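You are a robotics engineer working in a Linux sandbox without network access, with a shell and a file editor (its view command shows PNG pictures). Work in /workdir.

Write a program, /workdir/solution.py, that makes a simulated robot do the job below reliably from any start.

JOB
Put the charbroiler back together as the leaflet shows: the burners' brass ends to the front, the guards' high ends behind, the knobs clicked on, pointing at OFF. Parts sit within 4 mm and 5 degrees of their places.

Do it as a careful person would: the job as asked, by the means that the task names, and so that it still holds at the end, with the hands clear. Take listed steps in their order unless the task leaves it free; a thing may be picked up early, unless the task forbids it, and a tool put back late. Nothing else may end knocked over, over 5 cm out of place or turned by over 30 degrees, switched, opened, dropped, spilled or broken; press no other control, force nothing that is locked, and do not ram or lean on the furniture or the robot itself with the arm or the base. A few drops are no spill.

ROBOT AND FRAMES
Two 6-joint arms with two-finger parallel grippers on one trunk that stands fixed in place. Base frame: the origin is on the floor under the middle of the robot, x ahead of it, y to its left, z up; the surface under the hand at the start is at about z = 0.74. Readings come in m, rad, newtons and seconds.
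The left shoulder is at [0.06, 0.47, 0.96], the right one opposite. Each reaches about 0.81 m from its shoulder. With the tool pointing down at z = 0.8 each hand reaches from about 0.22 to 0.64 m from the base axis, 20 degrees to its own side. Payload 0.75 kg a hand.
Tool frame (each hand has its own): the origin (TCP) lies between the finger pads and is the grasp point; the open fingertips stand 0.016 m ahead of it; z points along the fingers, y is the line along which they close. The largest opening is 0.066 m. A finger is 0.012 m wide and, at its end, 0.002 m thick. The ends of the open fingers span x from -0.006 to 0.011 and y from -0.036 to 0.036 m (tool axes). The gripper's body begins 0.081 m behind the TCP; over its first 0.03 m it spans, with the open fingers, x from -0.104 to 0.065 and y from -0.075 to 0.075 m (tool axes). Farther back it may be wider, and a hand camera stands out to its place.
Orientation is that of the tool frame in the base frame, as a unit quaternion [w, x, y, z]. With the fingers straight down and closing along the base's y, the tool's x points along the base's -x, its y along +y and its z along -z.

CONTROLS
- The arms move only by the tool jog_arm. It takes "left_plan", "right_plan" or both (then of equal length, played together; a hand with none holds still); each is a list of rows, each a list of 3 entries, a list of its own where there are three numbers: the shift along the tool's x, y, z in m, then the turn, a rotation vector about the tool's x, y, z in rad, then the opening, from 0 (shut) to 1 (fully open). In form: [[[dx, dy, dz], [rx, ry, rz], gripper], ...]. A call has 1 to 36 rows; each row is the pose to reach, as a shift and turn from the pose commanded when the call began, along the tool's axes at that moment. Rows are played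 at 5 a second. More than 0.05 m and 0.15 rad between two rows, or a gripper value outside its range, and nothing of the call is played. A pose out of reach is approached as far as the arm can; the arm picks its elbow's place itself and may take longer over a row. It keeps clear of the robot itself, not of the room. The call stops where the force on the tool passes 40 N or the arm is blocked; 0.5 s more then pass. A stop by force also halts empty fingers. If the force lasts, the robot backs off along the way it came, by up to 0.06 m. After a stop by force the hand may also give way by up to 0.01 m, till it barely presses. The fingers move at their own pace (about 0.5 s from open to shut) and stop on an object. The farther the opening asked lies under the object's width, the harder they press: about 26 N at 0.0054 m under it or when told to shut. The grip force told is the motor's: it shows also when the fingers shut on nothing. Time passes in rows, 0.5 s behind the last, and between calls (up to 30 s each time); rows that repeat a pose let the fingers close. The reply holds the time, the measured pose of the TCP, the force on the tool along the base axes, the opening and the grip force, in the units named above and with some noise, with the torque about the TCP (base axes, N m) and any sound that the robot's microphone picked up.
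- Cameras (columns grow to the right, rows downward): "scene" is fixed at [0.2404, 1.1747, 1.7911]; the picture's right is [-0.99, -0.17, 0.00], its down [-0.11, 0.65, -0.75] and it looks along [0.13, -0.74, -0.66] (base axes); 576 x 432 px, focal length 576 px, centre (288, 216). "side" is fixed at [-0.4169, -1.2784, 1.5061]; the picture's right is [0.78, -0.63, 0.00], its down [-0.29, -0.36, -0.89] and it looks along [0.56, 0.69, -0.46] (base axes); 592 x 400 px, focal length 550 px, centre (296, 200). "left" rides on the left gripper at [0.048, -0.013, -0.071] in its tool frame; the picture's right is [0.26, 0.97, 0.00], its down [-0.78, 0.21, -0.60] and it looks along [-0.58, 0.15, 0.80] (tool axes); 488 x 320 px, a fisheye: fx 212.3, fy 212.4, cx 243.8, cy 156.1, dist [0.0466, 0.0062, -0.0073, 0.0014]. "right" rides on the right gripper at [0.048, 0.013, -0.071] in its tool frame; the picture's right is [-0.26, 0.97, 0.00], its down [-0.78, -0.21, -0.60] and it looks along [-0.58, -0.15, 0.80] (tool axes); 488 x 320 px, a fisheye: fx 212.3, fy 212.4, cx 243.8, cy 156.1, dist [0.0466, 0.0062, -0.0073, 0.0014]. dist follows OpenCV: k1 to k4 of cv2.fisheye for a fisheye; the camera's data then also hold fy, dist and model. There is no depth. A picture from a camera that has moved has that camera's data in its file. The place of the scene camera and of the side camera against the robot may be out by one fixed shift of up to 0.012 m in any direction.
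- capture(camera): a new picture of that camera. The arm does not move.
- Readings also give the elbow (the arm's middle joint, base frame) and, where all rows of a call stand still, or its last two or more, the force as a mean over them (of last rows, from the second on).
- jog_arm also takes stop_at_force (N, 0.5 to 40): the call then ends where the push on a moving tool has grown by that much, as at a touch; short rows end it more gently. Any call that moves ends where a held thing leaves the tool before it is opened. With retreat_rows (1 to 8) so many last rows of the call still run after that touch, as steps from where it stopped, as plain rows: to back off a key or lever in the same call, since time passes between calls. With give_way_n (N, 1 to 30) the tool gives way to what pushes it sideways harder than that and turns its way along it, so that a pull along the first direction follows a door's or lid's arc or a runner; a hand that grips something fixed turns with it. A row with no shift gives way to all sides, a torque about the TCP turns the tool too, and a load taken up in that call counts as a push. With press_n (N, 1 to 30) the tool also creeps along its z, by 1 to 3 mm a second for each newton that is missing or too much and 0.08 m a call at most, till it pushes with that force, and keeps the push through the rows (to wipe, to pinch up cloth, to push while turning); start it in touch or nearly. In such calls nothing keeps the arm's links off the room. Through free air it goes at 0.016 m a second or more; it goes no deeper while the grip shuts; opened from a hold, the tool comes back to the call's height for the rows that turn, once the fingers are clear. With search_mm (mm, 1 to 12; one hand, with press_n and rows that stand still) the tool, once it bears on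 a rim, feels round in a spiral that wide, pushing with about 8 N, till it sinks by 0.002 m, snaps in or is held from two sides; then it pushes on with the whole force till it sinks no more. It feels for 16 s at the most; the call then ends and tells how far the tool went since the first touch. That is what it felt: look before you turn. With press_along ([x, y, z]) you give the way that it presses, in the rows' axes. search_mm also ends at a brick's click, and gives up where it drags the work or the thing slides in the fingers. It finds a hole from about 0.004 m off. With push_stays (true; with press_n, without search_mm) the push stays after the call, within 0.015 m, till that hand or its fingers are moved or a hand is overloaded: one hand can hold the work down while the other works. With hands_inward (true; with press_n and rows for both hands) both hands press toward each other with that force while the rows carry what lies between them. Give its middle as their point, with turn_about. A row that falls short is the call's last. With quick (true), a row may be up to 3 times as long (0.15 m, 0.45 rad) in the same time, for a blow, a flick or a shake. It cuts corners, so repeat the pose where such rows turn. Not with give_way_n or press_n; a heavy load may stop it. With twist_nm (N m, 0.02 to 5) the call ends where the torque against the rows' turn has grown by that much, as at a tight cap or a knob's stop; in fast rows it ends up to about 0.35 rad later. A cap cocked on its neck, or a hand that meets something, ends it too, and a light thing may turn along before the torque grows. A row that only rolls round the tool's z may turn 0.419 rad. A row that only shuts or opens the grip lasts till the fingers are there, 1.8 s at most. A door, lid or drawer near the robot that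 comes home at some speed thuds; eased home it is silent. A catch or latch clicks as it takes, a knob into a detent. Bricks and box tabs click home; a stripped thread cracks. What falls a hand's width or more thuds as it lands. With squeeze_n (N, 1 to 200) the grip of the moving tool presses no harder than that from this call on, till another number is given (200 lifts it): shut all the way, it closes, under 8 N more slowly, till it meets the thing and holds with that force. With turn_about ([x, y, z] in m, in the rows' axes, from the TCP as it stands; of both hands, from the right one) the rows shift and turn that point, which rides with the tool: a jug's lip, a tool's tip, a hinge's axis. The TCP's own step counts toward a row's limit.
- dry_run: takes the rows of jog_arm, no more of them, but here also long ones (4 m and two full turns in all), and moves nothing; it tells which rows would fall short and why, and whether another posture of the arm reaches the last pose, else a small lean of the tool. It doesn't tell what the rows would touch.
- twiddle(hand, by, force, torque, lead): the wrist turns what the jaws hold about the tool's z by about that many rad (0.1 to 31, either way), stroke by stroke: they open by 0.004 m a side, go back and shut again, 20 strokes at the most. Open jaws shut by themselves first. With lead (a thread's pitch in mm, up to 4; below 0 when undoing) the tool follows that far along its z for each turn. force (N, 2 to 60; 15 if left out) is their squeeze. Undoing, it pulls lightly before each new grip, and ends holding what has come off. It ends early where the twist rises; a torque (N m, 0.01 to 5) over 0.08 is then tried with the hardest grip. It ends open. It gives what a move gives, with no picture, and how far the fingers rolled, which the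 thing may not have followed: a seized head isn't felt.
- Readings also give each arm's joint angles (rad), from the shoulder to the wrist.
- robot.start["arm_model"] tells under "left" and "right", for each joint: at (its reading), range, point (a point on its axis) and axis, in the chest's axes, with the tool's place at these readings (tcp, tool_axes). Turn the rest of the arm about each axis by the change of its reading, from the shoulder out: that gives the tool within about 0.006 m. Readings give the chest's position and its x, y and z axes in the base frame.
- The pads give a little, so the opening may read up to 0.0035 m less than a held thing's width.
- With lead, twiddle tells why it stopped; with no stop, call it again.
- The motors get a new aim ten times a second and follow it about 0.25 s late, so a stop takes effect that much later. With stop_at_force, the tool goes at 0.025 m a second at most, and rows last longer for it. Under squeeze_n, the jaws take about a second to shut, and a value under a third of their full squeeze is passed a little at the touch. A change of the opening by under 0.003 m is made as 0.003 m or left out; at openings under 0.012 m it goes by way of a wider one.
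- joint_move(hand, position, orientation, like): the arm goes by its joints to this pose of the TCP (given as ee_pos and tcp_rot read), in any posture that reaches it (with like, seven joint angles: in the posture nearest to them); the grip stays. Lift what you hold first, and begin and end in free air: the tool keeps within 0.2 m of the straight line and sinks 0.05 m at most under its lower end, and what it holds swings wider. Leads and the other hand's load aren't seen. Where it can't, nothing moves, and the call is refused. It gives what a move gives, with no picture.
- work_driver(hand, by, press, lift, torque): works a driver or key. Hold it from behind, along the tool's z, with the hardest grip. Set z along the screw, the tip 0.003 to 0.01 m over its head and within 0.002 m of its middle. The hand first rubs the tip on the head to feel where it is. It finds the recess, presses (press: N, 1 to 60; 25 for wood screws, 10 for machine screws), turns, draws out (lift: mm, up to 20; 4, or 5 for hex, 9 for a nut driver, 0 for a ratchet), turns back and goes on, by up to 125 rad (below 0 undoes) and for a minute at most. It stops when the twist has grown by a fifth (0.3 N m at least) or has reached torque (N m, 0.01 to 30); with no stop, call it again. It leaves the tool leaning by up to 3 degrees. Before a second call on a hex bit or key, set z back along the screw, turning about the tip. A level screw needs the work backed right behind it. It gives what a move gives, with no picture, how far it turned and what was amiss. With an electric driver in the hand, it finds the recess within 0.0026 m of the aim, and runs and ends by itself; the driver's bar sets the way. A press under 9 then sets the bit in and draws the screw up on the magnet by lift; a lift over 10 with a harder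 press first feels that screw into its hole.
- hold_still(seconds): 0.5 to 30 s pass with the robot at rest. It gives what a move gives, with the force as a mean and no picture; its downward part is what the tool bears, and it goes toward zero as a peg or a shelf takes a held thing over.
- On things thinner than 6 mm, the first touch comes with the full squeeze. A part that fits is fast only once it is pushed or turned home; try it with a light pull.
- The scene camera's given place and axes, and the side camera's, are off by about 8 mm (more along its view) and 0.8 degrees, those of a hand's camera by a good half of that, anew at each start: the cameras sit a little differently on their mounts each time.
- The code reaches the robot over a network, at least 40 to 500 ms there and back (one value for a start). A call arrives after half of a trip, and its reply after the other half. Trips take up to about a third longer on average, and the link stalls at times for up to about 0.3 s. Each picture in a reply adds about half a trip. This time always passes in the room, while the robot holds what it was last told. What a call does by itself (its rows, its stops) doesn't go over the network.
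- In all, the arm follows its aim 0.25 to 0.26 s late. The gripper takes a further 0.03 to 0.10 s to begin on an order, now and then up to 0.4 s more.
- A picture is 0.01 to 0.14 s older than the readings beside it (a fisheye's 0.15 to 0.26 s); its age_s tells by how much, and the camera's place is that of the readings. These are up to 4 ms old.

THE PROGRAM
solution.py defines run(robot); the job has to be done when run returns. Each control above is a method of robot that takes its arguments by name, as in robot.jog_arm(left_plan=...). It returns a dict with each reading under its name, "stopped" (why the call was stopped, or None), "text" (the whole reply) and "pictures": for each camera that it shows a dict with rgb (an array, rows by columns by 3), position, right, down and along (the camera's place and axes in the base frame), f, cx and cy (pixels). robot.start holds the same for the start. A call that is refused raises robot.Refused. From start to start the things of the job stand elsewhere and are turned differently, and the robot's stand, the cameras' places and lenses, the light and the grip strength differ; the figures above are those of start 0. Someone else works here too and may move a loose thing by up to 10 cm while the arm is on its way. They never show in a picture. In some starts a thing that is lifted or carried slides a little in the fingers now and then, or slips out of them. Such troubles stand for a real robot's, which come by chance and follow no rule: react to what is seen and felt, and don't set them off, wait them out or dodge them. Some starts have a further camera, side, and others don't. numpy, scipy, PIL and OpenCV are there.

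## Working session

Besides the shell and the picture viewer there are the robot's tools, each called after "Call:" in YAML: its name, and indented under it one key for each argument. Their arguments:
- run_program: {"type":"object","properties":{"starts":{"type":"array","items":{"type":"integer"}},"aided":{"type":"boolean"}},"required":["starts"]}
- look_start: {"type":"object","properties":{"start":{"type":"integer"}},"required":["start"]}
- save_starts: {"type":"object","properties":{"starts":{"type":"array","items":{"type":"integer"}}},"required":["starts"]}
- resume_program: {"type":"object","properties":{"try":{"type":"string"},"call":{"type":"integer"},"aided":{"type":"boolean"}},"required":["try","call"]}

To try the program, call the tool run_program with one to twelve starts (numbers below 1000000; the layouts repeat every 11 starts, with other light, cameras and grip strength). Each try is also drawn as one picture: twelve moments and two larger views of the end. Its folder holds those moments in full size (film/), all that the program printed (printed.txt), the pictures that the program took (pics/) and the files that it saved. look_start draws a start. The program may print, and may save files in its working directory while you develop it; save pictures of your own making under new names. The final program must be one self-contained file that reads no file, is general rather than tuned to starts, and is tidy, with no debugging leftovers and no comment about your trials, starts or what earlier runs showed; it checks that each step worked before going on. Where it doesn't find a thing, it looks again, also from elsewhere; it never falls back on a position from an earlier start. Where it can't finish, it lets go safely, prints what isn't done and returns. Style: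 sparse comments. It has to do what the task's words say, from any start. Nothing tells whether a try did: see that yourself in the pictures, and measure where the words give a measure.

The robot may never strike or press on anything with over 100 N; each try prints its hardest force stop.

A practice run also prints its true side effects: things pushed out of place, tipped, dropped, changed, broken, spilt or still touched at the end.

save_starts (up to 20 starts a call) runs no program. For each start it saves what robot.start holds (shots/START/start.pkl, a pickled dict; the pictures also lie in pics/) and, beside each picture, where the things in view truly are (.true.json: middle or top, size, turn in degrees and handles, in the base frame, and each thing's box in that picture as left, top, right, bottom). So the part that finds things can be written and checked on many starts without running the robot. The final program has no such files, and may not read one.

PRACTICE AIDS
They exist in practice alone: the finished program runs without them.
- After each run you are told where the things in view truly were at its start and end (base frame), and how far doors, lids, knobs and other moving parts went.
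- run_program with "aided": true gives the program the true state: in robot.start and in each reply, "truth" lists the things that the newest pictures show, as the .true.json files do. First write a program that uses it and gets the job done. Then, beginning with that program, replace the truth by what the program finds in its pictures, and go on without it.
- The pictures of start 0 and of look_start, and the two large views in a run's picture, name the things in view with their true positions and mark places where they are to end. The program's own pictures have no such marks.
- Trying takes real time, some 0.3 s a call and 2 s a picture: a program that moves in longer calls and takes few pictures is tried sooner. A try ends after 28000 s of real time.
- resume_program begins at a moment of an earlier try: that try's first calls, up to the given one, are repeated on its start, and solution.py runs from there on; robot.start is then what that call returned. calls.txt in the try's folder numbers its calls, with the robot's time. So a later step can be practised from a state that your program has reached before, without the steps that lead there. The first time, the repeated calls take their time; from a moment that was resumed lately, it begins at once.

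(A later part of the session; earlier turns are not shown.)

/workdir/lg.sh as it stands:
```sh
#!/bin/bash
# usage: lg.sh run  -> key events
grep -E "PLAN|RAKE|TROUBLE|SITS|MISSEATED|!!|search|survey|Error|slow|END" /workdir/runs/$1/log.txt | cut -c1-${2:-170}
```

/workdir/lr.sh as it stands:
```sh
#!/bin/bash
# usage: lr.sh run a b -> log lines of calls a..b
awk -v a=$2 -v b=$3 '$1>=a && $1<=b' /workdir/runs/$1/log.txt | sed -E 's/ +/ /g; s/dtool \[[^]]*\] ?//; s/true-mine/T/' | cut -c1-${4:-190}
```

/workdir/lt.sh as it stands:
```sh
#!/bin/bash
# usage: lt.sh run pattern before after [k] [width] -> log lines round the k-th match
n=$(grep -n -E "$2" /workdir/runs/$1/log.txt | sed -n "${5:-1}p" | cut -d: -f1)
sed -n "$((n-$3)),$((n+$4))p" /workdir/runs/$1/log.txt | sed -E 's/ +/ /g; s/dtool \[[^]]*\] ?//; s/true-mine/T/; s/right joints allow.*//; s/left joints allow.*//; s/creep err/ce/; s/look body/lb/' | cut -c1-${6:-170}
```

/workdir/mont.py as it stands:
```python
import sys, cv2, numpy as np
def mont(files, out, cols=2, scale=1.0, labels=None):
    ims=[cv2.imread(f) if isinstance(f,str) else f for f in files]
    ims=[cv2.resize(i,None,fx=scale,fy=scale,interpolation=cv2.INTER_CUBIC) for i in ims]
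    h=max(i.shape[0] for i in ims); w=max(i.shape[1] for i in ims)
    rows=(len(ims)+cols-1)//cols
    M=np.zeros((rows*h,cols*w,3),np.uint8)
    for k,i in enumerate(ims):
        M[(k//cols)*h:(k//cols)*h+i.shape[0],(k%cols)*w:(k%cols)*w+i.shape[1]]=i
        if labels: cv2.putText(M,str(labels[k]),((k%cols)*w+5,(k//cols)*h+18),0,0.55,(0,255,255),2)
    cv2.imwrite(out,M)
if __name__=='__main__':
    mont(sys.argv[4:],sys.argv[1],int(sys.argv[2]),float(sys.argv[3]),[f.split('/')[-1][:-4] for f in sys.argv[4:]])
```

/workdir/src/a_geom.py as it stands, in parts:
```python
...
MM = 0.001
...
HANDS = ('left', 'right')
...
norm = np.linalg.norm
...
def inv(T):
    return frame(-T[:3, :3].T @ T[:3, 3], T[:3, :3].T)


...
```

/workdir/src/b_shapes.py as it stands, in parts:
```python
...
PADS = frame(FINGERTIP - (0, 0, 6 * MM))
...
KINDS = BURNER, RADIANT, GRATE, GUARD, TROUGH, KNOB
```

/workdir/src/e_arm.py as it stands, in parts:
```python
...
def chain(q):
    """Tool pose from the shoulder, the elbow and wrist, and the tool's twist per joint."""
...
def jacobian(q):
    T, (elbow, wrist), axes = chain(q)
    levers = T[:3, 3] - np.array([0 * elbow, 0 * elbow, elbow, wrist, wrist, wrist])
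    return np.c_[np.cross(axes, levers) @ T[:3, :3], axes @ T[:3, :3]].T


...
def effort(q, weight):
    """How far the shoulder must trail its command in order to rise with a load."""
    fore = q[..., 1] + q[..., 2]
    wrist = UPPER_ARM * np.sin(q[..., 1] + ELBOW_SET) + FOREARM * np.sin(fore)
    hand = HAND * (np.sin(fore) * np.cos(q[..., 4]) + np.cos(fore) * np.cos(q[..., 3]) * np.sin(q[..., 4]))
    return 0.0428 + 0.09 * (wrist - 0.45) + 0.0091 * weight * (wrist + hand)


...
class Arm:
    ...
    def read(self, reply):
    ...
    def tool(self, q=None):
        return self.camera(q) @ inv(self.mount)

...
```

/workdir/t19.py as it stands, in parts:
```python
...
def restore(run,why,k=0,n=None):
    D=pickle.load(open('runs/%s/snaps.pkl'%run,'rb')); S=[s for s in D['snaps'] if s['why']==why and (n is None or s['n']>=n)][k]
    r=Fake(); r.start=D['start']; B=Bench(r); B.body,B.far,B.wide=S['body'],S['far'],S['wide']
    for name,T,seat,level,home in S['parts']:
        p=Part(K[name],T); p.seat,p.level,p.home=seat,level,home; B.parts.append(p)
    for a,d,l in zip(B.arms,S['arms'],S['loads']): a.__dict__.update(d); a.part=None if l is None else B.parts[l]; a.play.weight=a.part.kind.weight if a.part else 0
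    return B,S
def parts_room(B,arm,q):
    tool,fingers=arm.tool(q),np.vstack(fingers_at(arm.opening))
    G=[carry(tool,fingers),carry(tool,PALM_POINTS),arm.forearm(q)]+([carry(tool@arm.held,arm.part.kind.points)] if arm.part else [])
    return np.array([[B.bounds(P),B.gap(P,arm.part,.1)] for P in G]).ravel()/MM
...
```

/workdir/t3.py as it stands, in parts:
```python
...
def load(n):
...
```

View /workdir/view/a.png

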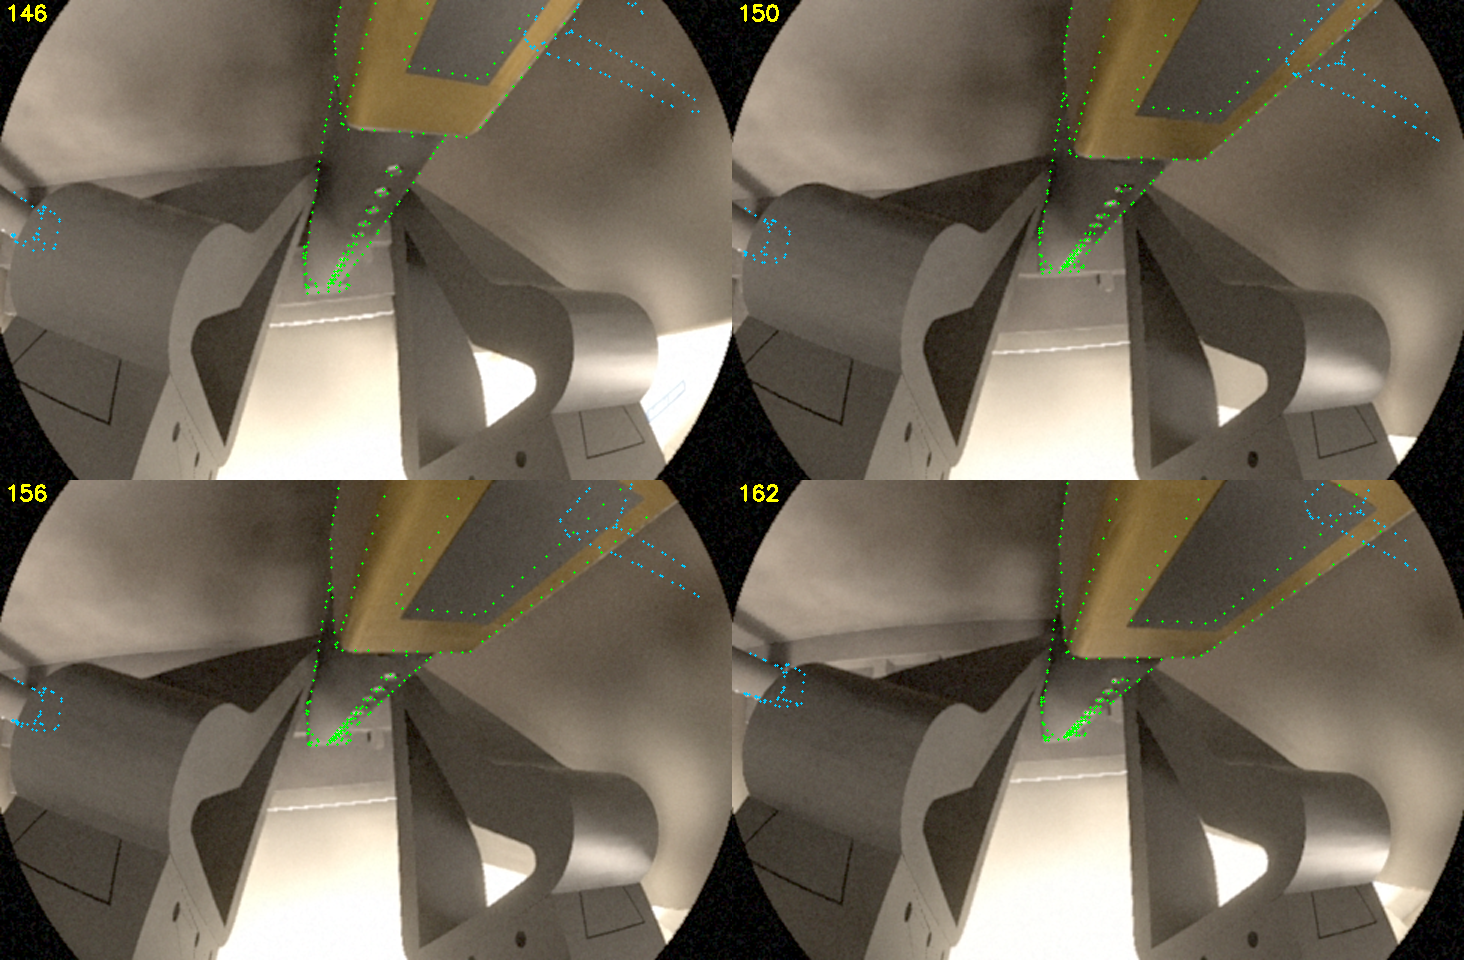

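```bash
cd /workdir && cat t30.py; for r in 35 36 37; do echo == $r; python3 t30.py 027_start$r 2>&1 | cut -c1-170 | head -14; done; ./lt.sh 027_start37 "cannot reach" 8 3 1 150;  ./lt.sh 027_start37 "cannot reach" 10 5 2 150
```

```text
exec(open('t19.py').read().split("if __name__=='__main__'")[0])
np.set_printoptions(precision=2,suppress=True,linewidth=200)
import inspect
src=open('src/g_plan.py').read(); src=src[src.index('def find_route'):src.index('def viewpoints')]
src=src.replace("    pairs = sorted(","    print('ladders',margin,[round(r[2]/MM) for r in out],[round(r[2]/MM) for r in back]); print(back[-1][0],out[-1][0])\n    pairs = sorted(")
src=src.replace("            if spare < 0:\n","            if spare < 0:\n                if widening==0 or SHOW: print('  blocked',q,round(need/MM,1),parts_room(B,arm,q).round())\n")
SHOW=len(sys.argv)>2
exec(src)
B,S=restore(sys.argv[1],'route'); arm=B.arms[HANDS.index(S['hand'])]
try: print(find_route(B,arm,S['goal']))
except Halted as e: print(e)
== 35
ladders 0.02 [4] [19, 19, 19, 19, 19, 19, 19, 19, 19]
[-0.84  0.52  0.71  0.31  1.54 -0.68] [-0.93  1.02  0.69  0.63  1.28 -0.74]
ladders 0.01 [4] [9, 9, 9, 9, 9, 9, 9, 9, 9]
[-0.84  0.52  0.71  0.31  1.54 -0.68] [-0.93  1.02  0.69  0.63  1.28 -0.74]
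the left arm has no clear way
== 36
ladders 0.02 [11, 8, 8, 16, 19, 19] [7, 12, 12, 16, 19, 19, 19, 19, 19]
[ 0.5   0.52  1.1  -0.78  1.88 -1.24] [ 0.97  0.82  0.45 -0.66  1.45 -2.26]
ladders 0.01 [9, 8, 8, 9, 9, 9] [7, 9, 9, 9, 9, 9, 9, 9, 9]
[ 0.5   0.52  1.1  -0.78  1.88 -1.24] [ 0.97  0.82  0.45 -0.66  1.45 -2.26]
the right arm has no clear way
== 37
ladders 0.02 [0, 0] [19, 19, 19, 19, 19, 19, 19, 19, 19]
[ 1.    0.4   0.93 -0.07  1.83 -0.61] [ 0.56  1.01  0.45 -0.09  1.68 -2.62]
ladders 0.01 [0, 0] [9, 9, 9, 9, 9, 9, 9, 9, 9]
[ 1.    0.4   0.93 -0.07  1.83 -0.61] [ 0.56  1.01  0.45 -0.09  1.68 -2.62]
the right arm has no clear way
 162 ce [ 0.2 -1.8 -4.2] [0.3 0.9 0.3]
 163 lb n314 s0.75 | load s0.53/3 d[-0.1 0. 0.1 -0.5 0.3 0.1] | x0.3 y-2.6,-0.8 z6.0,1.7 T [ 0.5 -0.4 -0.1] yaw -0.4
 167 ce [ 0.5 -0.4 0.4] [-0.2 0. -0.1]
 168 lb n288 s0.74 | load s0.53/3 d[-0.1 -0. 0.1 -0.5 0.1 0.2] | x0.4 y-0.2,-0.4 z9.1,8.7 T [ 0.7 0.1 -0.2] yaw 0.2
 169 ce [-0.7 0.3 0.1] [0.3 0.3 0.3]
 170 lb n304 s0.70 | load s0.53/3 d[-0. 0. 0. 0.1 0.1 -0.1] | x-0.7 y-0.3,1.1 z-0.4,-1.4 T [ 0.7 -0.6 -0.4] yaw -0.3
 171 ce [ 0.6 -0.3 -1.5] [0.2 0.1 0. ]
 173 ce [-0.8 -1.4 -1.2] [-0.4 0.2 -0.1]
 173 TROUBLE the right arm cannot reach
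 174 ce [-1. 0.3 1.8] [-0.1 0.3 0. ]
 174 PLAN burner [597. 49. 794.] cost 9.7 1.4s seat 1 r p-35 r26 o11 w24 t-0 z0 op5.0 h50 | r p-35 r26 o11 w24 t0 z0 op3.5 h46
 177 lb n475 s0.68 
 478 lb n667 s0.60 | load s0.44/3 d[ 0.7 -0.3 -1. 0. -1.1 0.2] | x-1.6 y1.1,-1.9 z48.3,52.8 T [ 0.2 -0.4 -2.8] yaw 0.8
 481 ce [ 1.4 -0.3 -0.1] [0. 0.2 0.1]
 482 lb n432 s0.57 | load s0.50/3 d[ 0.1 0.2 0.3 -0.1 6.5 -0. ] | x0.8 y-2.4,-2.2 z34.1,7.3 T [ 0.3 -0.5 -2.9] yaw 0.1
 486 ce [ 1.9 -0.9 1.1] [ 0.2 0. -0.1]
 487 lb n364 s0.55 | load s0.47/3 d[-0.1 -0. 0.2 0. 1.9 0. ] | x1.3 y-1.1,-2.2 z25.9,17.9 T [-0.3 -0.1 -2.2] yaw 0.4
 491 ce [ 2. -1.2 1. ] [ 0. -0.2 -0.1]
 492 lb n360 s0.55 | load s0.46/3 d[-1. 0.1 1.1 -0. 4.2 -0.1] | x1.4 y-1.3,-1.5 z30.5,11.6 T [-1. -0.4 -1.3] yaw 0.1
 494 ce [ 1. -0.9 0.8] [ 0.1 0.1 -0.1]
 495 lb n316 s0.55 | load s0.45/3 d[-0.1 -0.1 0.7 0.1 5.4 -0. ] | x1.3 y-1.4,-1.7 z32.8,10.1 T [-0. -0.2 -1.6] yaw 0.2
 496 ce [ 3.2 -1.1 4.2] [ 0.3 -1. 0. ]
 496 TROUBLE the right arm cannot reach
 496 PLAN grate [ 598. -171. 867.] cost 13.3 0.3s seat 0 r p-0 r0 o1 w10 t0 z0 op5.0 h50 | r p-24 r0 o-0 w10 t0 z0 op5.0 h50 | r p-24 r0 o-0 w10 t0 z0
 496 TROUBLE the right arm has no clear way
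 496 PLAN grate [ 598. -171. 867.] cost 13.3 0.3s seat 0 r p-0 r0 o1 w10 t0 z0 op5.0 h50 | r p-24 r0 o-0 w10 t0 z0 op5.0 h50 | r p-24 r0 o-0 w10 t0 z0
 496 TROUBLE the right arm has no clear way
 496 PLAN grate [ 598. -171. 867.] cost 13.3 0.3s seat 0 r p-0 r0 o1 w10 t0 z0 op5.0 h50 | r p-24 r0 o-0 w10 t0 z0 op5.0 h50 | r p-24 r0 o-0 w10 t0 z0
```

```bash
cd /workdir && ./lr.sh 027_start37 455 482 175 | grep -v "creep err"; echo; ./lg.sh 027_start36 180 | sed -n '/grate/,$p' | head -40
```

```text
 455 look body n357 s0.50 | load s0.91/3 d[-0.1 0. 0. -0. -0. -0. ] | x-0.8 y-0.1,0.4 z10.3,8.2 T [ 0. 1.1 -1.1] yaw -0.0
 457 look body n328 s0.51 | load s0.90/3 d[-0. -0. 0. -0. -0.1 -0. ] | x1.5 y0.7,0.0 z1.6,1.1 T [-0.1 0.9 -1.2] yaw 0.3
 463 look body n938 s0.58 
 463 measure radiant True n316 s0.88 d [ 0.2 -1.4 1.4 0.2 0.1 0.1] T [ 0.2 0.7 -1.4] yaw 0.0
 463 SITS radiant [ 0.2 -1.4 0. 0. 0. 0.1] T [ 0.2 0.7 -0. ] yaw 0.0
 463 PLAN grate [ 352. -382. 740.] cost 2.3 0.3s seat 0 r p16 r0 o-0 w10 t0 z0 op5.0 h50 | r p16 r0 o-0 w10 t0 z0 op5.0 h50
 466 look body n28 s0.91 
 466 measure grate True n579 s0.54 d [-0.6 -0.6 0. 0. 0. 0.1] T [ 0.2 -0.2 0.2] yaw 0.1
 468 look body n25 s0.89 
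 468 measure grate True n617 s0.57 d [0.4 0. 0. 0. 0. 0. ] T [-0.2 -0.2 0.2] yaw 0.1
 473 fingers 0.0 -> 10.9 F29 moved [-0.2 0.2 0.1 -0. -0.1 0.2]
 476 look body n12 s0.96 | load s0.46/12 d[ 0.8 -0.1 0.4 0.4 -0.6 -0.1] T [ 0.6 -0.7 -0.2] yaw -0.2
 476 PLAN grate [ 354. -384. 790.] cost 0.1 0.1s seat 0 r p17 r0 o1 w10 t0 z0 op5.0 h50
 478 look body n667 s0.60 | load s0.44/3 d[ 0.7 -0.3 -1. 0. -1.1 0.2] | x-1.6 y1.1,-1.9 z48.3,52.8 T [ 0.2 -0.4 -2.8] yaw 0.8
 482 look body n432 s0.57 | load s0.50/3 d[ 0.1 0.2 0.3 -0.1 6.5 -0. ] | x0.8 y-2.4,-2.2 z34.1,7.3 T [ 0.3 -0.5 -2.9] yaw 0.1

 343 PLAN grate [ 253. -360.  740.] cost 2.9 0.7s seat 0 r p16 r0 o-0 w10 t11 z0 op5.0 h50 | r p16 r0 o-0 w10 t0 z0 op5.0 h50
 355 PLAN grate [ 248. -361.  790.] cost 0.1 0.1s seat 0 r p14 r0 o1 w10 t0 z0 op5.0 h50
 377 MISSEATED grate [-1.3 -5.  -0.1 -0.3  0.2  0.6] true-mine [-0.8  2.1  0.9] yaw 0.5
 377 PLAN grate [ 527. -137.  855.] cost 3.3 0.3s seat 0 r p16 r0 o-0 w10 t0 z0 op5.0 h50 | r p16 r0 o-0 w10 t0 z0 op5.0 h50
 390 PLAN grate [ 527. -140.  907.] cost 2.0 0.1s seat 0 r p15 r0 o1 w10 t0 z0 op5.0 h50
 412 SITS grate [-1.5 -0.3  0.   0.   0.  -0. ] true-mine [-1.6  0.4  0.7] yaw 0.1
 412 PLAN grate [ 389. -368.  740.] cost 6.0 0.4s seat 1 r p8 r0 o-0 w41 t0 z0 op5.0 h50 | r p8 r0 o-0 w41 t0 z0 op5.0 h50 | l p-24 r0 o-0 w10 t0 z0 op5.0 h50 | l p-24 r0 o-0 w10 t
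 424 PLAN grate [ 388. -367.  791.] cost 5.9 0.3s seat 1 r p8 r1 o-0 w41 t0 z0 op5.0 h50 | l p-24 r0 o-0 w10 t0 z0 op5.0 h50 | l p-24 r0 o-0 w10 t0 z0 op5.0 h50
 434 PLAN grate [328. -21. 820.] cost 3.4 0.2s seat 1 l p-24 r0 o-0 w10 t0 z0 op5.0 h50 | l p-24 r0 o-0 w10 t0 z0 op5.0 h50
 449 PLAN grate [327. -19. 871.] cost 1.1 0.1s seat 1 l p-23 r-0 o-0 w10 t0 z0 op5.0 h50
 481 SITS grate [ 1.  -2.7  0.   0.   0.  -0.1] true-mine [ 0.9 -0.4  0.7] yaw 0.1
 481 PLAN grate [ 483. -340.  740.] cost 0.4 0.1s seat 2 r p24 r0 o0 w41 t0 z0 op5.0 h50 | r p24 r0 o0 w41 t0 z0 op5.0 h26
 493 PLAN grate [ 481. -339.  791.] cost 0.1 0.1s seat 2 r p24 r-0 o1 w41 t0 z0 op5.0 h26
 515 SITS grate [1.5 2.9 0.  0.  0.  0.1] true-mine [ 0.5 -1.3  0.7] yaw -0.0
 515 PLAN grate [ 594. -339.  740.] cost inf 0.1s seat None 
 515 RAKE grate (array([-140.,    4.,    0.]), 0.026000000000000002, True) [0, 0, 0, 0, 0, 0]
 526 PLAN grate [ 453. -338.  740.] cost 4.5 0.3s seat 3 r p-8 r0 o-0 w41 t0 z0 op5.0 h50 | r p-8 r0 o-0 w41 t0 z0 op5.0 h50 | l p-40 r0 o-0 w41 t0 z0 op5.0 h50 | l p-40 r0 o-0 w41
 539 PLAN grate [ 453. -337.  791.] cost 4.4 0.2s seat 3 r p-8 r-0 o-1 w41 t0 z0 op5.0 h50 | l p-40 r0 o-0 w41 t0 z0 op5.0 h50 | l p-40 r0 o-0 w41 t0 z0 op5.0 h26
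 549 PLAN grate [328.  14. 820.] cost 1.7 0.2s seat 3 l p-40 r0 o-0 w41 t0 z0 op5.0 h50 | l p-40 r0 o-0 w41 t0 z0 op5.0 h26
 565 PLAN grate [326.  14. 870.] cost 0.0 0.1s seat 3 l p-40 r0 o0 w41 t0 z0 op5.0 h26
 585 MISSEATED grate [ 1.1 -3.6  0.8 -0.1  0.  -0.2] true-mine [ 0.9 -2.2 -0.1] yaw 0.2
 585 PLAN grate [526.  37. 856.] cost 2.2 0.2s seat 3 l p-40 r0 o-0 w41 t-0 z0 op5.0 h50 | l p-40 r0 o-0 w41 t0 z0 op5.0 h26
 598 PLAN grate [525.  39. 905.] cost 1.6 0.1s seat 3 l p-39 r0 o1 w41 t0 z0 op5.0 h26
 621 MISSEATED grate [ 1.1 -3.6  0.9 -0.4 -0.1 -0.5] true-mine [ 0.9 -1.2 -0.2] yaw 0.5
 621 PLAN grate [526.  37. 856.] cost 2.1 0.2s seat 3 l p-40 r0 o-0 w41 t-0 z0 op5.0 h50 | l p-40 r0 o-0 w41 t0 z0 op5.0 h26
 633 PLAN grate [523.  39. 907.] cost 1.2 0.1s seat 3 l p-39 r0 o0 w41 t0 z0 op5.0 h26
 653 SITS grate [ 0.8 -2.5  0.   0.   0.   0.1] true-mine [ 1.1 -1.3  0.7] yaw -0.0
 653 RAKE grate (array([  4., -90.,  -0.]), 0.026000000000000002, True) [37, 37, 37, 37]
 665 RAKE grate (array([-285.,  -93.,    0.]), 0.026000000000000002, True) [42, 42, 42, 42, 42, 42, 42, 42, 42, 42, 42]
 677 PLAN grate [ 483. -404.  740.] cost 1.5 0.2s seat 4 r p40 r0 o0 w41 t0 z0 op5.0 h50 | r p40 r0 o0 w41 t0 z0 op3.5 h26
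 690 PLAN grate [ 484. -405.  793.] cost 0.7 0.1s seat 4 r p40 r0 o-1 w41 t0 z0 op3.5 h26
 720 TROUBLE a grate keeps catching at an end
 721 PLAN grate [526. -21. 907.] cost 4.8 0.1s seat 4 r p42 r-0 o-1 w41 t0 z0 op2.5 h26
 756 TROUBLE a grate keeps catching at an end
 757 PLAN grate [524. -23. 903.] cost 8.0 0.2s seat 4 r p49 r-0 o-2 w41 t0 z0 op3.5 h50 | r p-40 r0 o-0 w41 t0 z0 op5.0 h50 | r p-40 r0 o-0 w41 t0 z0 op5.0 h26
 757 TROUBLE the right arm has no clear way
 758 PLAN grate [523. -18. 945.] cost 8.0 0.2s seat 4 r p49 r-0 o-2 w41 t0 z0 op3.5 h50 | r p-40 r0 o-0 w41 t0 z0 op5.0 h50 | r p-40 r0 o-0 w41 t0 z0 op5.0 h26
 758 TROUBLE the right arm has no clear way
 759 PLAN grate [523. -16. 988.] cost 8.0 0.2s seat 4 r p49 r-0 o-2 w41 t0 z0 op3.5 h50 | r p-40 r0 o-0 w41 t0 z0 op5.0 h50 | r p-40 r0 o-0 w41 t0 z0 op5.0 h26
 759 TROUBLE the right arm has no clear way
```

```bash
cd /workdir && ./lt.sh 027_start38 "guard slipped" 16 1 1 190; ./lg.sh 027_start38 130 | grep -vE "PLAN" | head -30
```

```text
 699 ce [-0.2 -1.3 3.3] [-0.6 0.2 0.2]
 700 ce [-0.4 -0.2 1.9] [0.2 0.5 0.2]
 702 lb n670 s0.56 
 702 measure grate True n998 s0.52 d [-1.3 1.2 1. 0.7 -0.2 0.2] T [-0.6 0.4 -0.2] yaw -0.1
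 702 SITS grate [-1.3 1.2 0. 0. 0. 0.2] T [-0.7 0.3 0.7] yaw -0.1
 702 PLAN guard [444. 561. 740.] cost 0.5 0.1s seat 1 l p-8 r0 o13 w2 t0 z0 op7.0 h50 | l p-8 r0 o13 w2 t-6 z1 op7.0 h39
 706 lb n123 s0.68 
 706 measure guard True n340 s0.68 d [-0.1 0.6 0. 0. 0. -0.3] T [ 0.7 -0.9 -0.1] yaw -0.4
 707 ce [1.2 1.6 1.8] [ 0.2 -0.3 0.5]
 708 lb n103 s0.65 
 708 measure guard True n309 s0.74 d [-0.3 -0.2 0. 0. 0. 0. ] T [ 1. -0.7 -0.1] yaw -0.4
 710 ce [0.1 0.2 0.3] [-0. 0.5 0.1]
 714 ce [ 0.2 -0.5 -1. ] [ 0.1 -0.5 0.5]
 715 fingers 0.0 -> 2.5 F33 moved [ 0. -0.1 0.1 -0.1 0. 0.2]
 716 ce [-1.8 -0.6 -3.5] [ 0.3 -0.3 0.2]
 717 !! jog_arm stopped in row 9 (left hand): the held thing left the tool; the commanded pose is now the measured one 
 717 TROUBLE a guard slipped out of the fingers
 718 ce [-0.4 -0.5 -2.1] [-0.1 0.2 0.1]
  48 search 17 found; missing {} 
  48 survey {} body [509.1  40.9] 0.23 cpu 78
  91 SITS burner [ 1.1 -1.2  0.   0.   0.   0.3] true-mine [-0.4 -0.8  0.7] yaw -0.2
 152 SITS burner [-0.3  0.   0.   0.   0.   0.4] true-mine [ 0.3 -0.1  0.7] yaw -0.3
 199 SITS burner [-0.1  0.3  0.   0.   0.  -0.2] true-mine [ 0.9 -0.8  0.7] yaw 0.3
 238 SITS radiant [-1.6 -1.4  0.   0.   0.  -0.2] true-mine [ 3.4 -0.6 -0. ] yaw 0.2
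 299 SITS radiant [-0.7  2.   0.   0.   0.   0.2] true-mine [ 2.8 -2.  -0. ] yaw -0.1
 299 RAKE radiant (array([-50.,   2.,   0.]), 0.056, False) [24, 16, 12]
 311 RAKE radiant (array([-50.,   2.,   0.]), 0.056, False) [24, 16, 12]
 321 RAKE radiant (array([-50.,   1.,   0.]), 0.056, False) [24, 16, 8]
 330 RAKE radiant (array([-50.,   1.,   0.]), 0.056, False) [20, 16, 8]
 340 RAKE radiant (array([-50.,   0.,   0.]), 0.056, False) [20, 12, 8]
 350 RAKE radiant (array([-50.,   0.,   0.]), 0.056, False) [20, 12, 8]
 360 RAKE radiant (array([-40.,   0.,   0.]), 0.056, False) [20, 12, 12]
 409 SITS radiant [-0.3 -0.5  0.   0.   0.  -0.1] true-mine [-0.6  1.  -0. ] yaw 0.2
 448 SITS grate [-1.6 -0.3  0.   0.   0.   0.2] true-mine [-0.6  0.3  0.7] yaw -0.1
 505 SITS grate [-0.1 -2.7  0.   0.   0.  -0.1] true-mine [ 0.9 -0.4  0.7] yaw 0.2
 558 SITS grate [ 1.5 -0.1  0.   0.   0.   0.2] true-mine [ 0.5 -1.2  0.7] yaw -0.1
 558 RAKE grate (array([-110.,   -6.,    0.]), 0.026000000000000002, True) [0, 0, 0, 0, 0]
 624 SITS grate [ 1.2 -1.2  0.   0.   0.   0.2] true-mine [ 0.6 -1.5  0.7] yaw -0.1
 624 RAKE grate (array([-248.,  -28.,    0.]), 0.026000000000000002, True) [31, 31, 31, 31, 31, 31, 31, 31, 31, 31]
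 702 SITS grate [-1.3  1.2  0.   0.   0.   0.2] true-mine [-0.7  0.3  0.7] yaw -0.1
 717 !! jog_arm stopped in row 9 (left hand): the held thing left the tool; the commanded pose is now the measured one left joints
 717 TROUBLE a guard slipped out of the fingers
 730 search 0 found; missing {'guard': 1} []
 730 search heaps []
 796 search 0 found; missing {'guard': 1} []
 835 SITS guard [ 1.6 -0.2  0.   0.   0.  -0.1] true-mine [ 1.1 -0.1  2.1] yaw 0.2
 901 search 0 found; missing {'guard': 1} []
 901 TROUBLE a guard is missing
```

```bash
cd /workdir && ./lr.sh 027_start36 566 585 150; echo; ./lr.sh 027_start36 691 720 150 | grep -v creep
```

```text
 567 look body n275 s0.58 | load s0.56/3 d[ 0.5 0.1 -0.9 0.1 0.3 0.1] | x-2.7 y-0.4,-0.5 z25.3,24.0 T [ 2.6 -0.4 -0.9] yaw 0.1
 568 creep err [-1.3 0.1 -1.3] [0.3 0. 0.3]
 569 look body n263 s0.58 | load s0.55/3 d[-0.1 -0. 0.1 0. -0.1 -0. ] | x-5.2 y-3.0,-1.9 z19.6,19.8 T [ 2.1 -1.3 0. ] yaw -0.2
 570 creep err [ 0.4 -0.6 4. ] [ 0.4 -0.1 0.4]
 571 creep err [-4.9 -2.5 -1.3] [-0.2 -0.4 -0.2]
 572 creep err [-3.4 -3.5 -0.3] [-0.3 -0.3 -0.2]
 573 look body n254 s0.55 | load s0.53/3 d[ 0.3 -0. -0.1 0.1 0.5 -0. ] | x-0.2 y-5.5,-6.1 z2.9,1.7 T [ 3.1 -1.1 -0.6] yaw 0.2
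 577 creep err [-2.7 -3.3 -0.8] [ 0.4 0.9 -0.4]
 578 creep err [-2.2 -4.1 1.5] [ 0.1 -0.3 -0.1]
 580 creep err [-0.4 0.2 -1. ] [-0.2 0.2 -0.3]
 581 creep err [ 0.1 -0.2 1.1] [-0.3 0.5 0.1]
 583 look body n593 s0.61 
 583 measure grate True n598 s0.50 d [ 1.6 -4.3 1.1 0.3 -0.1 0.1] T [ 0.3 -1.5 -0.3] yaw -0.0
 585 look body n445 s0.53 
 585 measure grate True n467 s0.60 d [ 1.1 -3.6 0.8 -0.1 0. -0.2] T [ 0.9 -2.2 -0.1] yaw 0.2
 585 MISSEATED grate [ 1.1 -3.6 0.8 -0.1 0. -0.2] T [ 0.9 -2.2 -0.1] yaw 0.2
 585 PLAN grate [526. 37. 856.] cost 2.2 0.2s seat 3 l p-40 r0 o-0 w41 t-0 z0 op5.0 h50 | l p-40 r0 o-0 w41 t0 z0 op5.0 h26

 693 look body n278 s0.60 | load s0.48/3 d[ 0.4 0. -0.9 -0.3 0.5 0. ] | x1.6 y-0.4,-2.4 z23.8,22.8 T [-0.6 0.2 -1.5] yaw 0.5
 696 look body n247 s0.56 | load s0.49/3 d[-0. -0. 0.1 0. -0.1 0. ] | x4.1 y1.2,-0.1 z17.8,20.2 T [-0.9 0.3 -1.3] yaw 0.3
 700 look body n234 s0.58 | load s0.51/3 d[ 0. -0.1 0.3 -0.1 0. -0. ] | x-1.9 y-3.3,-4.1 z12.8,12.0 T [-0.1 0.1 -0.6] yaw 0.2
 702 look body n249 s0.54 | load s0.48/3 d[-0.1 0.1 -0.3 -0.1 0.5 0. ] | x5.0 y-1.9,-2.3 z17.6,16.1 T [-1. 0. -1.1] yaw 0.1
 704 look body n251 s0.56 | load s0.48/3 d[-0.1 -0.2 0.1 0.2 -0.1 0.1] | x4.7 y-2.8,-2.4 z17.5,16.6 T [-1.7 0.5 -1.3] yaw -0.1
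 708 look body n239 s0.60 | load s0.52/3 d[ 0.2 0.1 -0. 0. -0.5 -0. ] | x-1.8 y-5.0,-5.2 z13.0,11.7 T [-1.2 0.4 -1.6] yaw 0.1
 713 look body n229 s0.56 | load s0.49/3 d[-0.1 0. 0. -0.1 0.3 -0. ] | x4.2 y1.1,-0.8 z15.8,17.2 T [-1.1 0.9 -0.7] yaw 0.5
 716 look body n198 s0.51 | load s0.51/3 d[ 0.1 0.1 -0.2 -0.1 0. -0. ] | x4.5 y2.9,1.4 z17.9,20.2 T [-1.4 1. -1.3] yaw 0.4
 720 look body n227 s0.50 | load s0.51/3 d[ 0. -0. -0.2 -0. -2.7 0. ] | x-1.1 y0.2,0.6 z2.3,14.0 T [-1.3 0. -1.4] yaw -0.1
 720 TROUBLE a grate keeps catching at an end
```

```bash
cd /workdir && cat > t37.py <<'EOF'
exec(open('off.py').read())
import glob
np.set_printoptions(precision=1,suppress=True,linewidth=200)
R=[]
for f in sorted(glob.glob('runs/02[67]*/moves.pkl')):
    for m in pickle.load(open(f,'rb')):
        if m['load'] in('burner','radiant','grate') and not m['free'] and m['pace']<0.01:
            a,b,c=(chain(q)[0]@PADS for q in (m['q0'],m['path'][-1],m['q']))
            d=(b-a)[:3,3]/MM; e=(c-b)[:3,3]/MM
            if 7<d[0]<13 and abs(d[1])<4 and abs(d[2])<5 and e[0]<-2.5:
                q=m['q']; J=jacobian(q); Jb=chain(q)[0][:3,:3]@J[:3]
                R.append((m['hand'],m['load'],Jb,m['q']-m['path'][-1],e))
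print(len(R))
from scipy.optimize import least_squares
def pred(c,Jb,e): v=Jb@(c*Jb[0]); return v/v[0]*e[0]
for c in ([1,1,1,3,3,3],[1,1,1,8,8,8],[1,.5,.5,2,2,2]):
    E=np.array([e-pred(np.array(c),Jb,e) for _,_,Jb,_,e in R]); print(c,'rms',np.sqrt((E**2).mean(0)))
print('raw',np.sqrt((np.array([r[4] for r in R])**2).mean(0)))
s=least_squares(lambda p:np.concatenate([(e-pred(np.exp(np.r_[0,p[0],p[1],p[2],p[2],p[2]]),Jb,e))[1:] for _,_,Jb,_,e in R]),[0,0,1],loss='soft_l1')
c=np.exp(np.r_[0,s.x[0],s.x[1],[s.x[2]]*3]); print(np.round(c,2).tolist(),np.sqrt((s.fun.reshape(-1,2)**2).mean(0)))
for h,l,Jb,dq,e in R[::3]: print(h[0],l[:2],e,pred(c,Jb,e),dq*1e3)
EOF
python3 t37.py; ls shots/5/pics | head -4; python3 -c "
import json,glob
d=json.load(open(glob.glob('shots/5/pics/*scene*.true.json')[0])); print(str(d)[:500])"
```

```text
70
[1, 1, 1, 3, 3, 3] rms [0.  1.6 2.1]
[1, 1, 1, 8, 8, 8] rms [0.  1.7 2.1]
[1, 0.5, 0.5, 2, 2, 2] rms [0.  1.8 2. ]
raw [4.1 2.6 2.5]
[1.0, 1.14, 0.22, 4.91, 4.91, 4.91] [1.6 2. ]
r bu [-4.4  0.8 -2.4] [-4.4  1.6 -1.9] [ 5.8  6.5 -4.   0.8 18.6  5.9]
r ra [-5.   1.3 -1.3] [-5.  2. -2.] [ 5.   0.2  2.   5.2 16.   6.4]
r gr [-3.  -0.3 -2.5] [-3.   1.2 -1.3] [ 1.5 -3.  12.6  1.2 -2.2  5.6]
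r gr [-3.2  3.8  2.2] [-3.2  2.1 -1.4] [ 7.4 -2.4 -3.8  4.7  5.7  8.5]
r bu [-3.8  3.9 -0.9] [-3.8  1.8 -1.5] [ 6.3  4.  -6.3  9.5  6.8  2. ]
r ra [-3.8  2.6 -0.4] [-3.8  2.1 -1.4] [ 5.9 -0.8  0.8  6.2  3.8  4.7]
r gr [-3.2  3.5  1.7] [-3.2  2.  -1.3] [ 6.5 -1.4 -4.6  5.9  3.9  1.2]
r gr [-3.6  1.1 -1.1] [-3.6  1.9 -1.5] [ 2.7 -4.1  7.  12.   0.1 -0. ]
l ra [-4.8 -0.8 -3.2] [-4.8 -2.6 -1.9] [-6.  -0.7  8.5 -4.8  4.8 -6.6]
r gr [-3.   2.   1.5] [-3.   1.1 -1. ] [ 5.4 -6.9  6.8  2.3 -0.1  5.9]
r gr [-3.2  0.6 -1. ] [-3.2  1.4 -1. ] [ 4.6 -0.5  3.1  0.1  7.   6.1]
r bu [-4.9  4.4 -1. ] [-4.9  2.4 -2.5] [ 7.6 -0.9  0.3 12.8  5.3 10. ]
l bu [-4.  -4.4  4.7] [-4.  -2.5 -2.1] [ -9.7 -10.3   5.3   0.3   1.7   6.1]
r bu [-3.6  2.3 -0.8] [-3.6  1.9 -1.5] [ 5.4 -1.5  4.1  5.  -0.1  0.9]
l ra [-4.7 -3.7  1.4] [-4.7 -3.  -1.5] [-7.9 -2.1 -2.5 -7.   4.9 -4.1]
l gr [-3.5 -2.7  1. ] [-3.5 -1.8 -1.3] [-5.1 -5.9  6.2 -7.1 -2.1 -3. ]
l gr [-5.  -2.9 -1.4] [-5.  -3.3 -1.8] [-11.    2.7  -1.7   1.9  11.1  -3.8]
r gr [-3.5  2.4  0.2] [-3.5  2.1 -1.4] [  9.2  -1.9   5.7 -11.3   1.3  12.7]
r bu [-4.1  5.1  3.2] [-4.1  3.2 -1.6] [11.  -1.2 -5.8 -8.8  5.8 -0.6]
l ra [-3.2 -1.1 -1.8] [-3.2 -1.9 -1.4] [-3.6 -3.7 10.3 -4.7 -0.  -0.6]
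l bu [-5.4 -3.3 -5. ] [-5.4 -2.9 -1.7] [ -7.9   4.6   5.6  -4.   -4.9 -12.4]
l ra [-5.3  0.1 -1.1] [-5.3 -2.3 -1.7] [-4.9 -0.1  1.9 -4.6 18.  -2.9]
l gr [-3.3 -2.7 -2.8] [-3.3 -1.4 -1.4] [-7.9  5.9 -2.9 -0.1  7.2 -9.2]
l gr [-3.6 -1.9 -3.4] [-3.6 -2.  -1.3] [ -7.3   2.5   5.7   3.7  -0.5 -11.4]
000_left.json
000_left.png
000_left.true.json
000_right.json
{'time_s': 0.0, 'things': [{'name': 'tube burner', 'centre': [0.264, 0.413, 0.752], 'size': [0.024, 0.2, 0.024], 'yaw': 11.0, 'tilt': 0, 'foot_top_z': [0.74, 0.764], 'box': [274, 291, 327, 362]}, {'name': 'flame radiant', 'centre': [0.47, 0.36, 0.753], 'size': [0.052, 0.222, 0.027], 'yaw': 0.0, 'tilt': 0, 'foot_top_z': [0.74, 0.767], 'box': [224, 230, 297, 293]}, {'name': 'tube burner', 'centre': [0.337, 0.391, 0.752], 'size': [0.024, 0.2, 0.024], 'yaw': -1.0, 'tilt': 0, 'foot_top_z': [0.74, 0.7
```

```bash
cd /workdir && cat > t38.py <<'EOF'
# clearance along a halted move: python3 t38.py RUN [k]
exec(open('t19.py').read().split("if __name__=='__main__'")[0])
np.set_printoptions(precision=2,suppress=True,linewidth=200)
B,S=restore(sys.argv[1],'halt',int(sys.argv[2]) if len(sys.argv)>2 else 0); arm=B.arms[HANDS.index(S['hand'])]
print('call',S['n'],'stall',arm.stall,'load',arm.part and arm.part.kind.name)
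def show(t,q):
    T=inv(B.body)@arm.tool(q); print(t,q,(T[:3,3]/MM).round(),parts_room(B,arm,q).round(),'%.3f'%effort(q,arm.play.weight))
last=S['q0']; show('q0  ',last)
for q in S['path'][:4]:
    if norm(q-last)>0.3:
        for s in (.1,.2,.35,.5,.75): show('   .',last+(q-last)*s)
    show('path',q); last=q
show('end ',arm.q)
EOF
python3 t38.py 027_start35; ./lr.sh 027_start38 300 340 140 | grep -E "RAKE|measure"
```

```text
call 164 stall 0.071 load burner
q0   [-0.92  0.98  0.75  0.83  1.16 -1.08] [-12.  78. 144.] [125.  43. 144.  23. 241. 100. 123.  12.] 0.071
   . [-0.91  0.89  0.85  0.7   1.11 -0.86] [-29.  75. 153.] [133.  46. 164.  36. 263. 100. 117.  16.] 0.069
   . [-0.9   0.8   0.95  0.57  1.06 -0.63] [-48.  71. 163.] [144.  53. 184.  41. 284. 100. 116.  30.] 0.068
   . [-0.88  0.67  1.09  0.37  0.99 -0.3 ] [-79.  67. 183.] [164.  51. 213.  55. 312. 100. 127.  29.] 0.065
   . [-0.87  0.53  1.24  0.17  0.92  0.03] [-112.   66.  207.] [189.  62. 239.  77. 335. 100. 150.  43.] 0.062
   . [-0.85  0.31  1.48 -0.17  0.8   0.58] [-166.   69.  254.] [236. 100. 242. 100. 360. 100. 210.  81.] 0.056
path [-0.83  0.08  1.73 -0.5   0.68  1.13] [-213.   85.  301.] [253. 100. 242. 100. 369. 100. 254. 100.] 0.049
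path [-0.83  0.08  1.73 -0.5   0.68  1.13] [-213.   85.  301.] [253. 100. 242. 100. 369. 100. 254. 100.] 0.049
path [-0.83  0.11  1.8  -0.57  0.6   1.22] [-213.   85.  271.] [230. 100. 216. 100. 343. 100. 234.  98.] 0.049
path [-0.83  0.14  1.86 -0.66  0.52  1.33] [-213.   85.  241.] [208. 100. 191.  99. 317. 100. 217.  76.] 0.049
end  [-0.91  0.98  0.83  0.76  1.12 -0.95] [-25.  83. 111.] [ 91.  31. 120.   1. 242. 100.  75.   1.] 0.070
 303 measure radiant True n386 s0.88 d [0.6 0.7 0. 0. 0. 0.1] T [-0.5 0.7 -0.4] yaw -0.1
 311 measure radiant True n364 s0.88 d [ -0.1 -49.2 0. 0. 0. -0.2] T [-0.5 -0.2 -0.4] yaw 0.1
 311 RAKE radiant (array([-50., 2., 0.]), 0.056, False) [24, 16, 12]
 314 measure radiant True n384 s0.90 d [ 0.1 -0.4 0. 0. 0. -0.1] T [-0.6 0.2 -0.4] yaw 0.3
 321 measure radiant True n350 s0.88 d [ -0.3 -47.9 0. 0. 0. 0.7] T [-0.2 -0.9 -0.4] yaw -0.5
 321 RAKE radiant (array([-50., 1., 0.]), 0.056, False) [24, 16, 8]
 324 measure radiant True n391 s0.89 d [ 0.3 -0. 0. 0. 0. -0. ] T [-0.5 -0.9 -0.4] yaw -0.4
 330 measure radiant True n331 s0.89 d [ 0.3 -48.1 0. 0. 0. 0.5] T [-0.9 -0.8 -0.4] yaw 0.1
 330 RAKE radiant (array([-50., 1., 0.]), 0.056, False) [20, 16, 8]
 333 measure radiant True n383 s0.89 d [-0.3 -0.6 0. 0. 0. -0. ] T [-0.6 -0.2 -0.4] yaw 0.1
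 340 measure radiant True n341 s0.90 d [ 0. -47.7 0. 0. 0. 0.3] T [-0.6 -0.5 -0.4] yaw -0.2
 340 RAKE radiant (array([-50., 0., 0.]), 0.056, False) [20, 12, 8]
```

```bash
cd /workdir && cat > t39.py <<'EOF'
exec(open('off.py').read())
import glob
np.set_printoptions(precision=3,suppress=True,linewidth=200)
Wt={k.name:k.weight for k in KINDS}
for f in sorted(glob.glob('runs/02[4-9]*/moves.pkl')+glob.glob('runs/03*/moves.pkl')):
    for h in HANDS:
        ok,bad=[],[]
        for m in pickle.load(open(f,'rb')):
            g=m['path'][-1]
            if m['hand']==h and m['side'][1]<0 and m['q0'][1]-g[1]>0.012:
                w=Wt.get(m['load'],0); e=effort(m['q'],w); miss=m['q'][1]-g[1]; trail=m['q'][1]-m['c'][1]
                moved=m['q0'][1]-m['q'][1]
                if miss>0.012 and moved<0.5*(m['q0'][1]-g[1]): bad.append((round(e*1e3),round(trail*1e3)))
                elif moved>0.01: ok.append((round(e*1e3),round(trail*1e3)))
        if ok: print(f[5:16],h[0],'ok',sorted(ok)[-3:],'stalled',sorted(bad)[:4])
EOF
python3 t39.py
```

```text
024_start22 l ok [(57, 60), (62, 64), (62, 77)] stalled []
024_start22 r ok [(60, 62), (64, 63), (64, 68)] stalled []
024_start23 l ok [(60, 58), (60, 59), (60, 60)] stalled []
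024_start23 r ok [(62, 61), (63, 57), (66, 62)] stalled []
024_start24 l ok [(53, 55), (54, 53), (55, 57)] stalled [(70, 86)]
024_start24 r ok [(31, 30), (36, 36), (37, 34)] stalled []
024_start25 l ok [(54, 59), (54, 60), (54, 64)] stalled []
024_start25 r ok [(54, 58), (56, 58), (56, 59)] stalled []
025_start23 l ok [(60, 61), (60, 62), (61, 63)] stalled []
025_start23 r ok [(65, 68), (67, 68), (67, 69)] stalled [(54, 59)]
025_start24 l ok [(61, 62), (61, 64), (70, 76)] stalled []
025_start24 r ok [(65, 65), (69, 71), (69, 72)] stalled [(53, 79)]
025_start26 l ok [(61, 59), (61, 62), (64, 67)] stalled []
025_start26 r ok [(58, 63), (61, 60), (69, 68)] stalled []
025_start27 l ok [(68, 73), (68, 73), (69, 71)] stalled []
025_start27 r ok [(64, 71), (64, 72), (65, 69)] stalled []
025_start28 l ok [(68, 68), (69, 70), (69, 71)] stalled [(69, 100)]
025_start28 r ok [(68, 69), (69, 62), (69, 72)] stalled []
026_start29 l ok [(56, 60), (61, 67), (61, 67)] stalled []
026_start29 r ok [(69, 77), (69, 79), (70, 74)] stalled []
026_start31 l ok [(54, 48), (58, 58), (66, 64)] stalled []
026_start31 r ok [(31, 30), (36, 39), (38, 35)] stalled []
026_start33 l ok [(59, 62), (62, 55), (62, 59)] stalled []
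026_start33 r ok [(66, 70), (66, 73), (68, 70)] stalled []
026_start34 l ok [(59, 58), (60, 54), (60, 58)] stalled []
026_start34 r ok [(66, 62), (67, 61), (68, 64)] stalled []
027_start35 l ok [(60, 59), (69, 69), (69, 74)] stalled []
027_start35 r ok [(60, 59), (69, 69), (70, 69)] stalled []
027_start36 l ok [(68, 70), (68, 73), (69, 73)] stalled []
027_start36 r ok [(67, 69), (68, 69), (69, 72)] stalled []
027_start37 l ok [(61, 68), (61, 68), (65, 66)] stalled []
027_start37 r ok [(62, 60), (68, 72), (69, 72)] stalled []
027_start38 l ok [(68, 67), (69, 70), (69, 75)] stalled []
027_start38 r ok [(64, 67), (65, 61), (66, 60)] stalled []
```

```bash
cd /workdir && ./lr.sh 027_start38 303 311 140; ./lr.sh 027_start38 361 372 160 | grep -v creep; for r in 025_start23 025_start24 025_start26 025_start27 025_start28 026_start29 026_start33 026_start34 027_start36 027_start37; do echo $r; grep -A14 "RAKE radiant" runs/$r/log.txt | grep -E "RAKE radiant|measure radiant" | awk '/RAKE/{printf "\n  %s",$0; n=0; next} {n++; if(n==2) printf " => %s %s %s %s",$4,$8,$9,$10}' | sed -E 's/ +/ /g; s/array//; s/RAKE radiant//' | cut -c1-120; echo; done | grep -v '^$'
```

```text
 303 look body n61 s0.69 
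 303 measure radiant True n386 s0.88 d [0.6 0.7 0. 0. 0. 0.1] T [-0.5 0.7 -0.4] yaw -0.1
 306 creep err [-0.3 -0. -0.7] [ 0.1 -0.2 -0.1]
 307 creep err [ 1.7 -2.1 5. ] [-0.5 -0.9 -0.1]
 310 creep err [ 1.2 -0.2 0.9] [-0.4 -0.1 -0.1]
 311 look body n162 s0.80 
 311 measure radiant True n364 s0.88 d [ -0.1 -49.2 0. 0. 0. -0.2] T [-0.5 -0.2 -0.4] yaw 0.1
 311 RAKE radiant (array([-50., 2., 0.]), 0.056, False) [24, 16, 12]
 363 look body n80 s0.71 
 363 measure radiant True n436 s0.89 d [-0.1 -0.2 0. 0. 0. 0.1] T [-0.8 0.3 -0.4] yaw 0.4
 370 look body n152 s0.78 
 370 measure radiant True n438 s0.88 d [ 0.3 -14.4 0. 0. 0. 0.8] T [-0.4 -0.3 -0.4] yaw -0.4
 370 PLAN radiant [610. 356. 740.] cost 1.3 0.2s seat 2 l p32 r0 o1 w52 t0 z0 op6.9 h50 | l p32 r0 o1 w52 t4 z2 op6.9 h46
025_start23
 347  (([-90. , 0.6, 0. ]), 0.056, False) [32, 28, 20, 12]
 351  (([-99.9, 4.4, 0. ]), 0.056, False) [36, 28, 20, 12, 12] => False [0. 0. 0.
025_start24
 366  (([-70. , -1.3, 0. ]), 0.056, False) [32, 28, 20, 16] => True [-0.1 2.1 0.
025_start26
 412  (([-119.8, -6.3, 0. ]), 0.056, False) [36, 28, 20, 12, 8] => False [0. 0. 0.
 433  (([-119.9, -5.8, 0. ]), 0.056, False) [36, 28, 20, 12, 8] => False [0. 0. 0.
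025_start27
 294  (([-60. , 1.7, 0. ]), 0.056, False) [24, 16, 8] => True [-0.1 -6.8 0.
025_start28
026_start29
 397  (([-150., 1., 0.]), 0.056, 0.002) [48, 36, 28, 24, 16, 8] => False [0. 0. 0.
 421  (([-140., -1., 0.]), 0.056, 0.002) [48, 36, 28, 24, 16, 12] => False [0. 0. 0.
 445  (([-140., -1., 0.]), 0.056, 0.002) [44, 36, 28, 20, 12, 8] => True [ 1.4 -23.7
026_start33
026_start34
 347  (([-110., 1., 0.]), 0.056, 0.002) [32, 28, 20, 12, 8] => True [ -4.1 -23.1
027_start36
 295  (([-128., -24., 0.]), 0.056, False) [36, 28, 20, 12, 8, 8] => True [ 0. -7.6
027_start37
 375  (([-130., -9., 0.]), 0.056, False) [36, 28, 20, 12, 8, 4] => False [0. 0. 0.
 397  (([-130., -8., 0.]), 0.056, False) [36, 28, 20, 12, 8, 4] => True [ -9.1 -29.8
```

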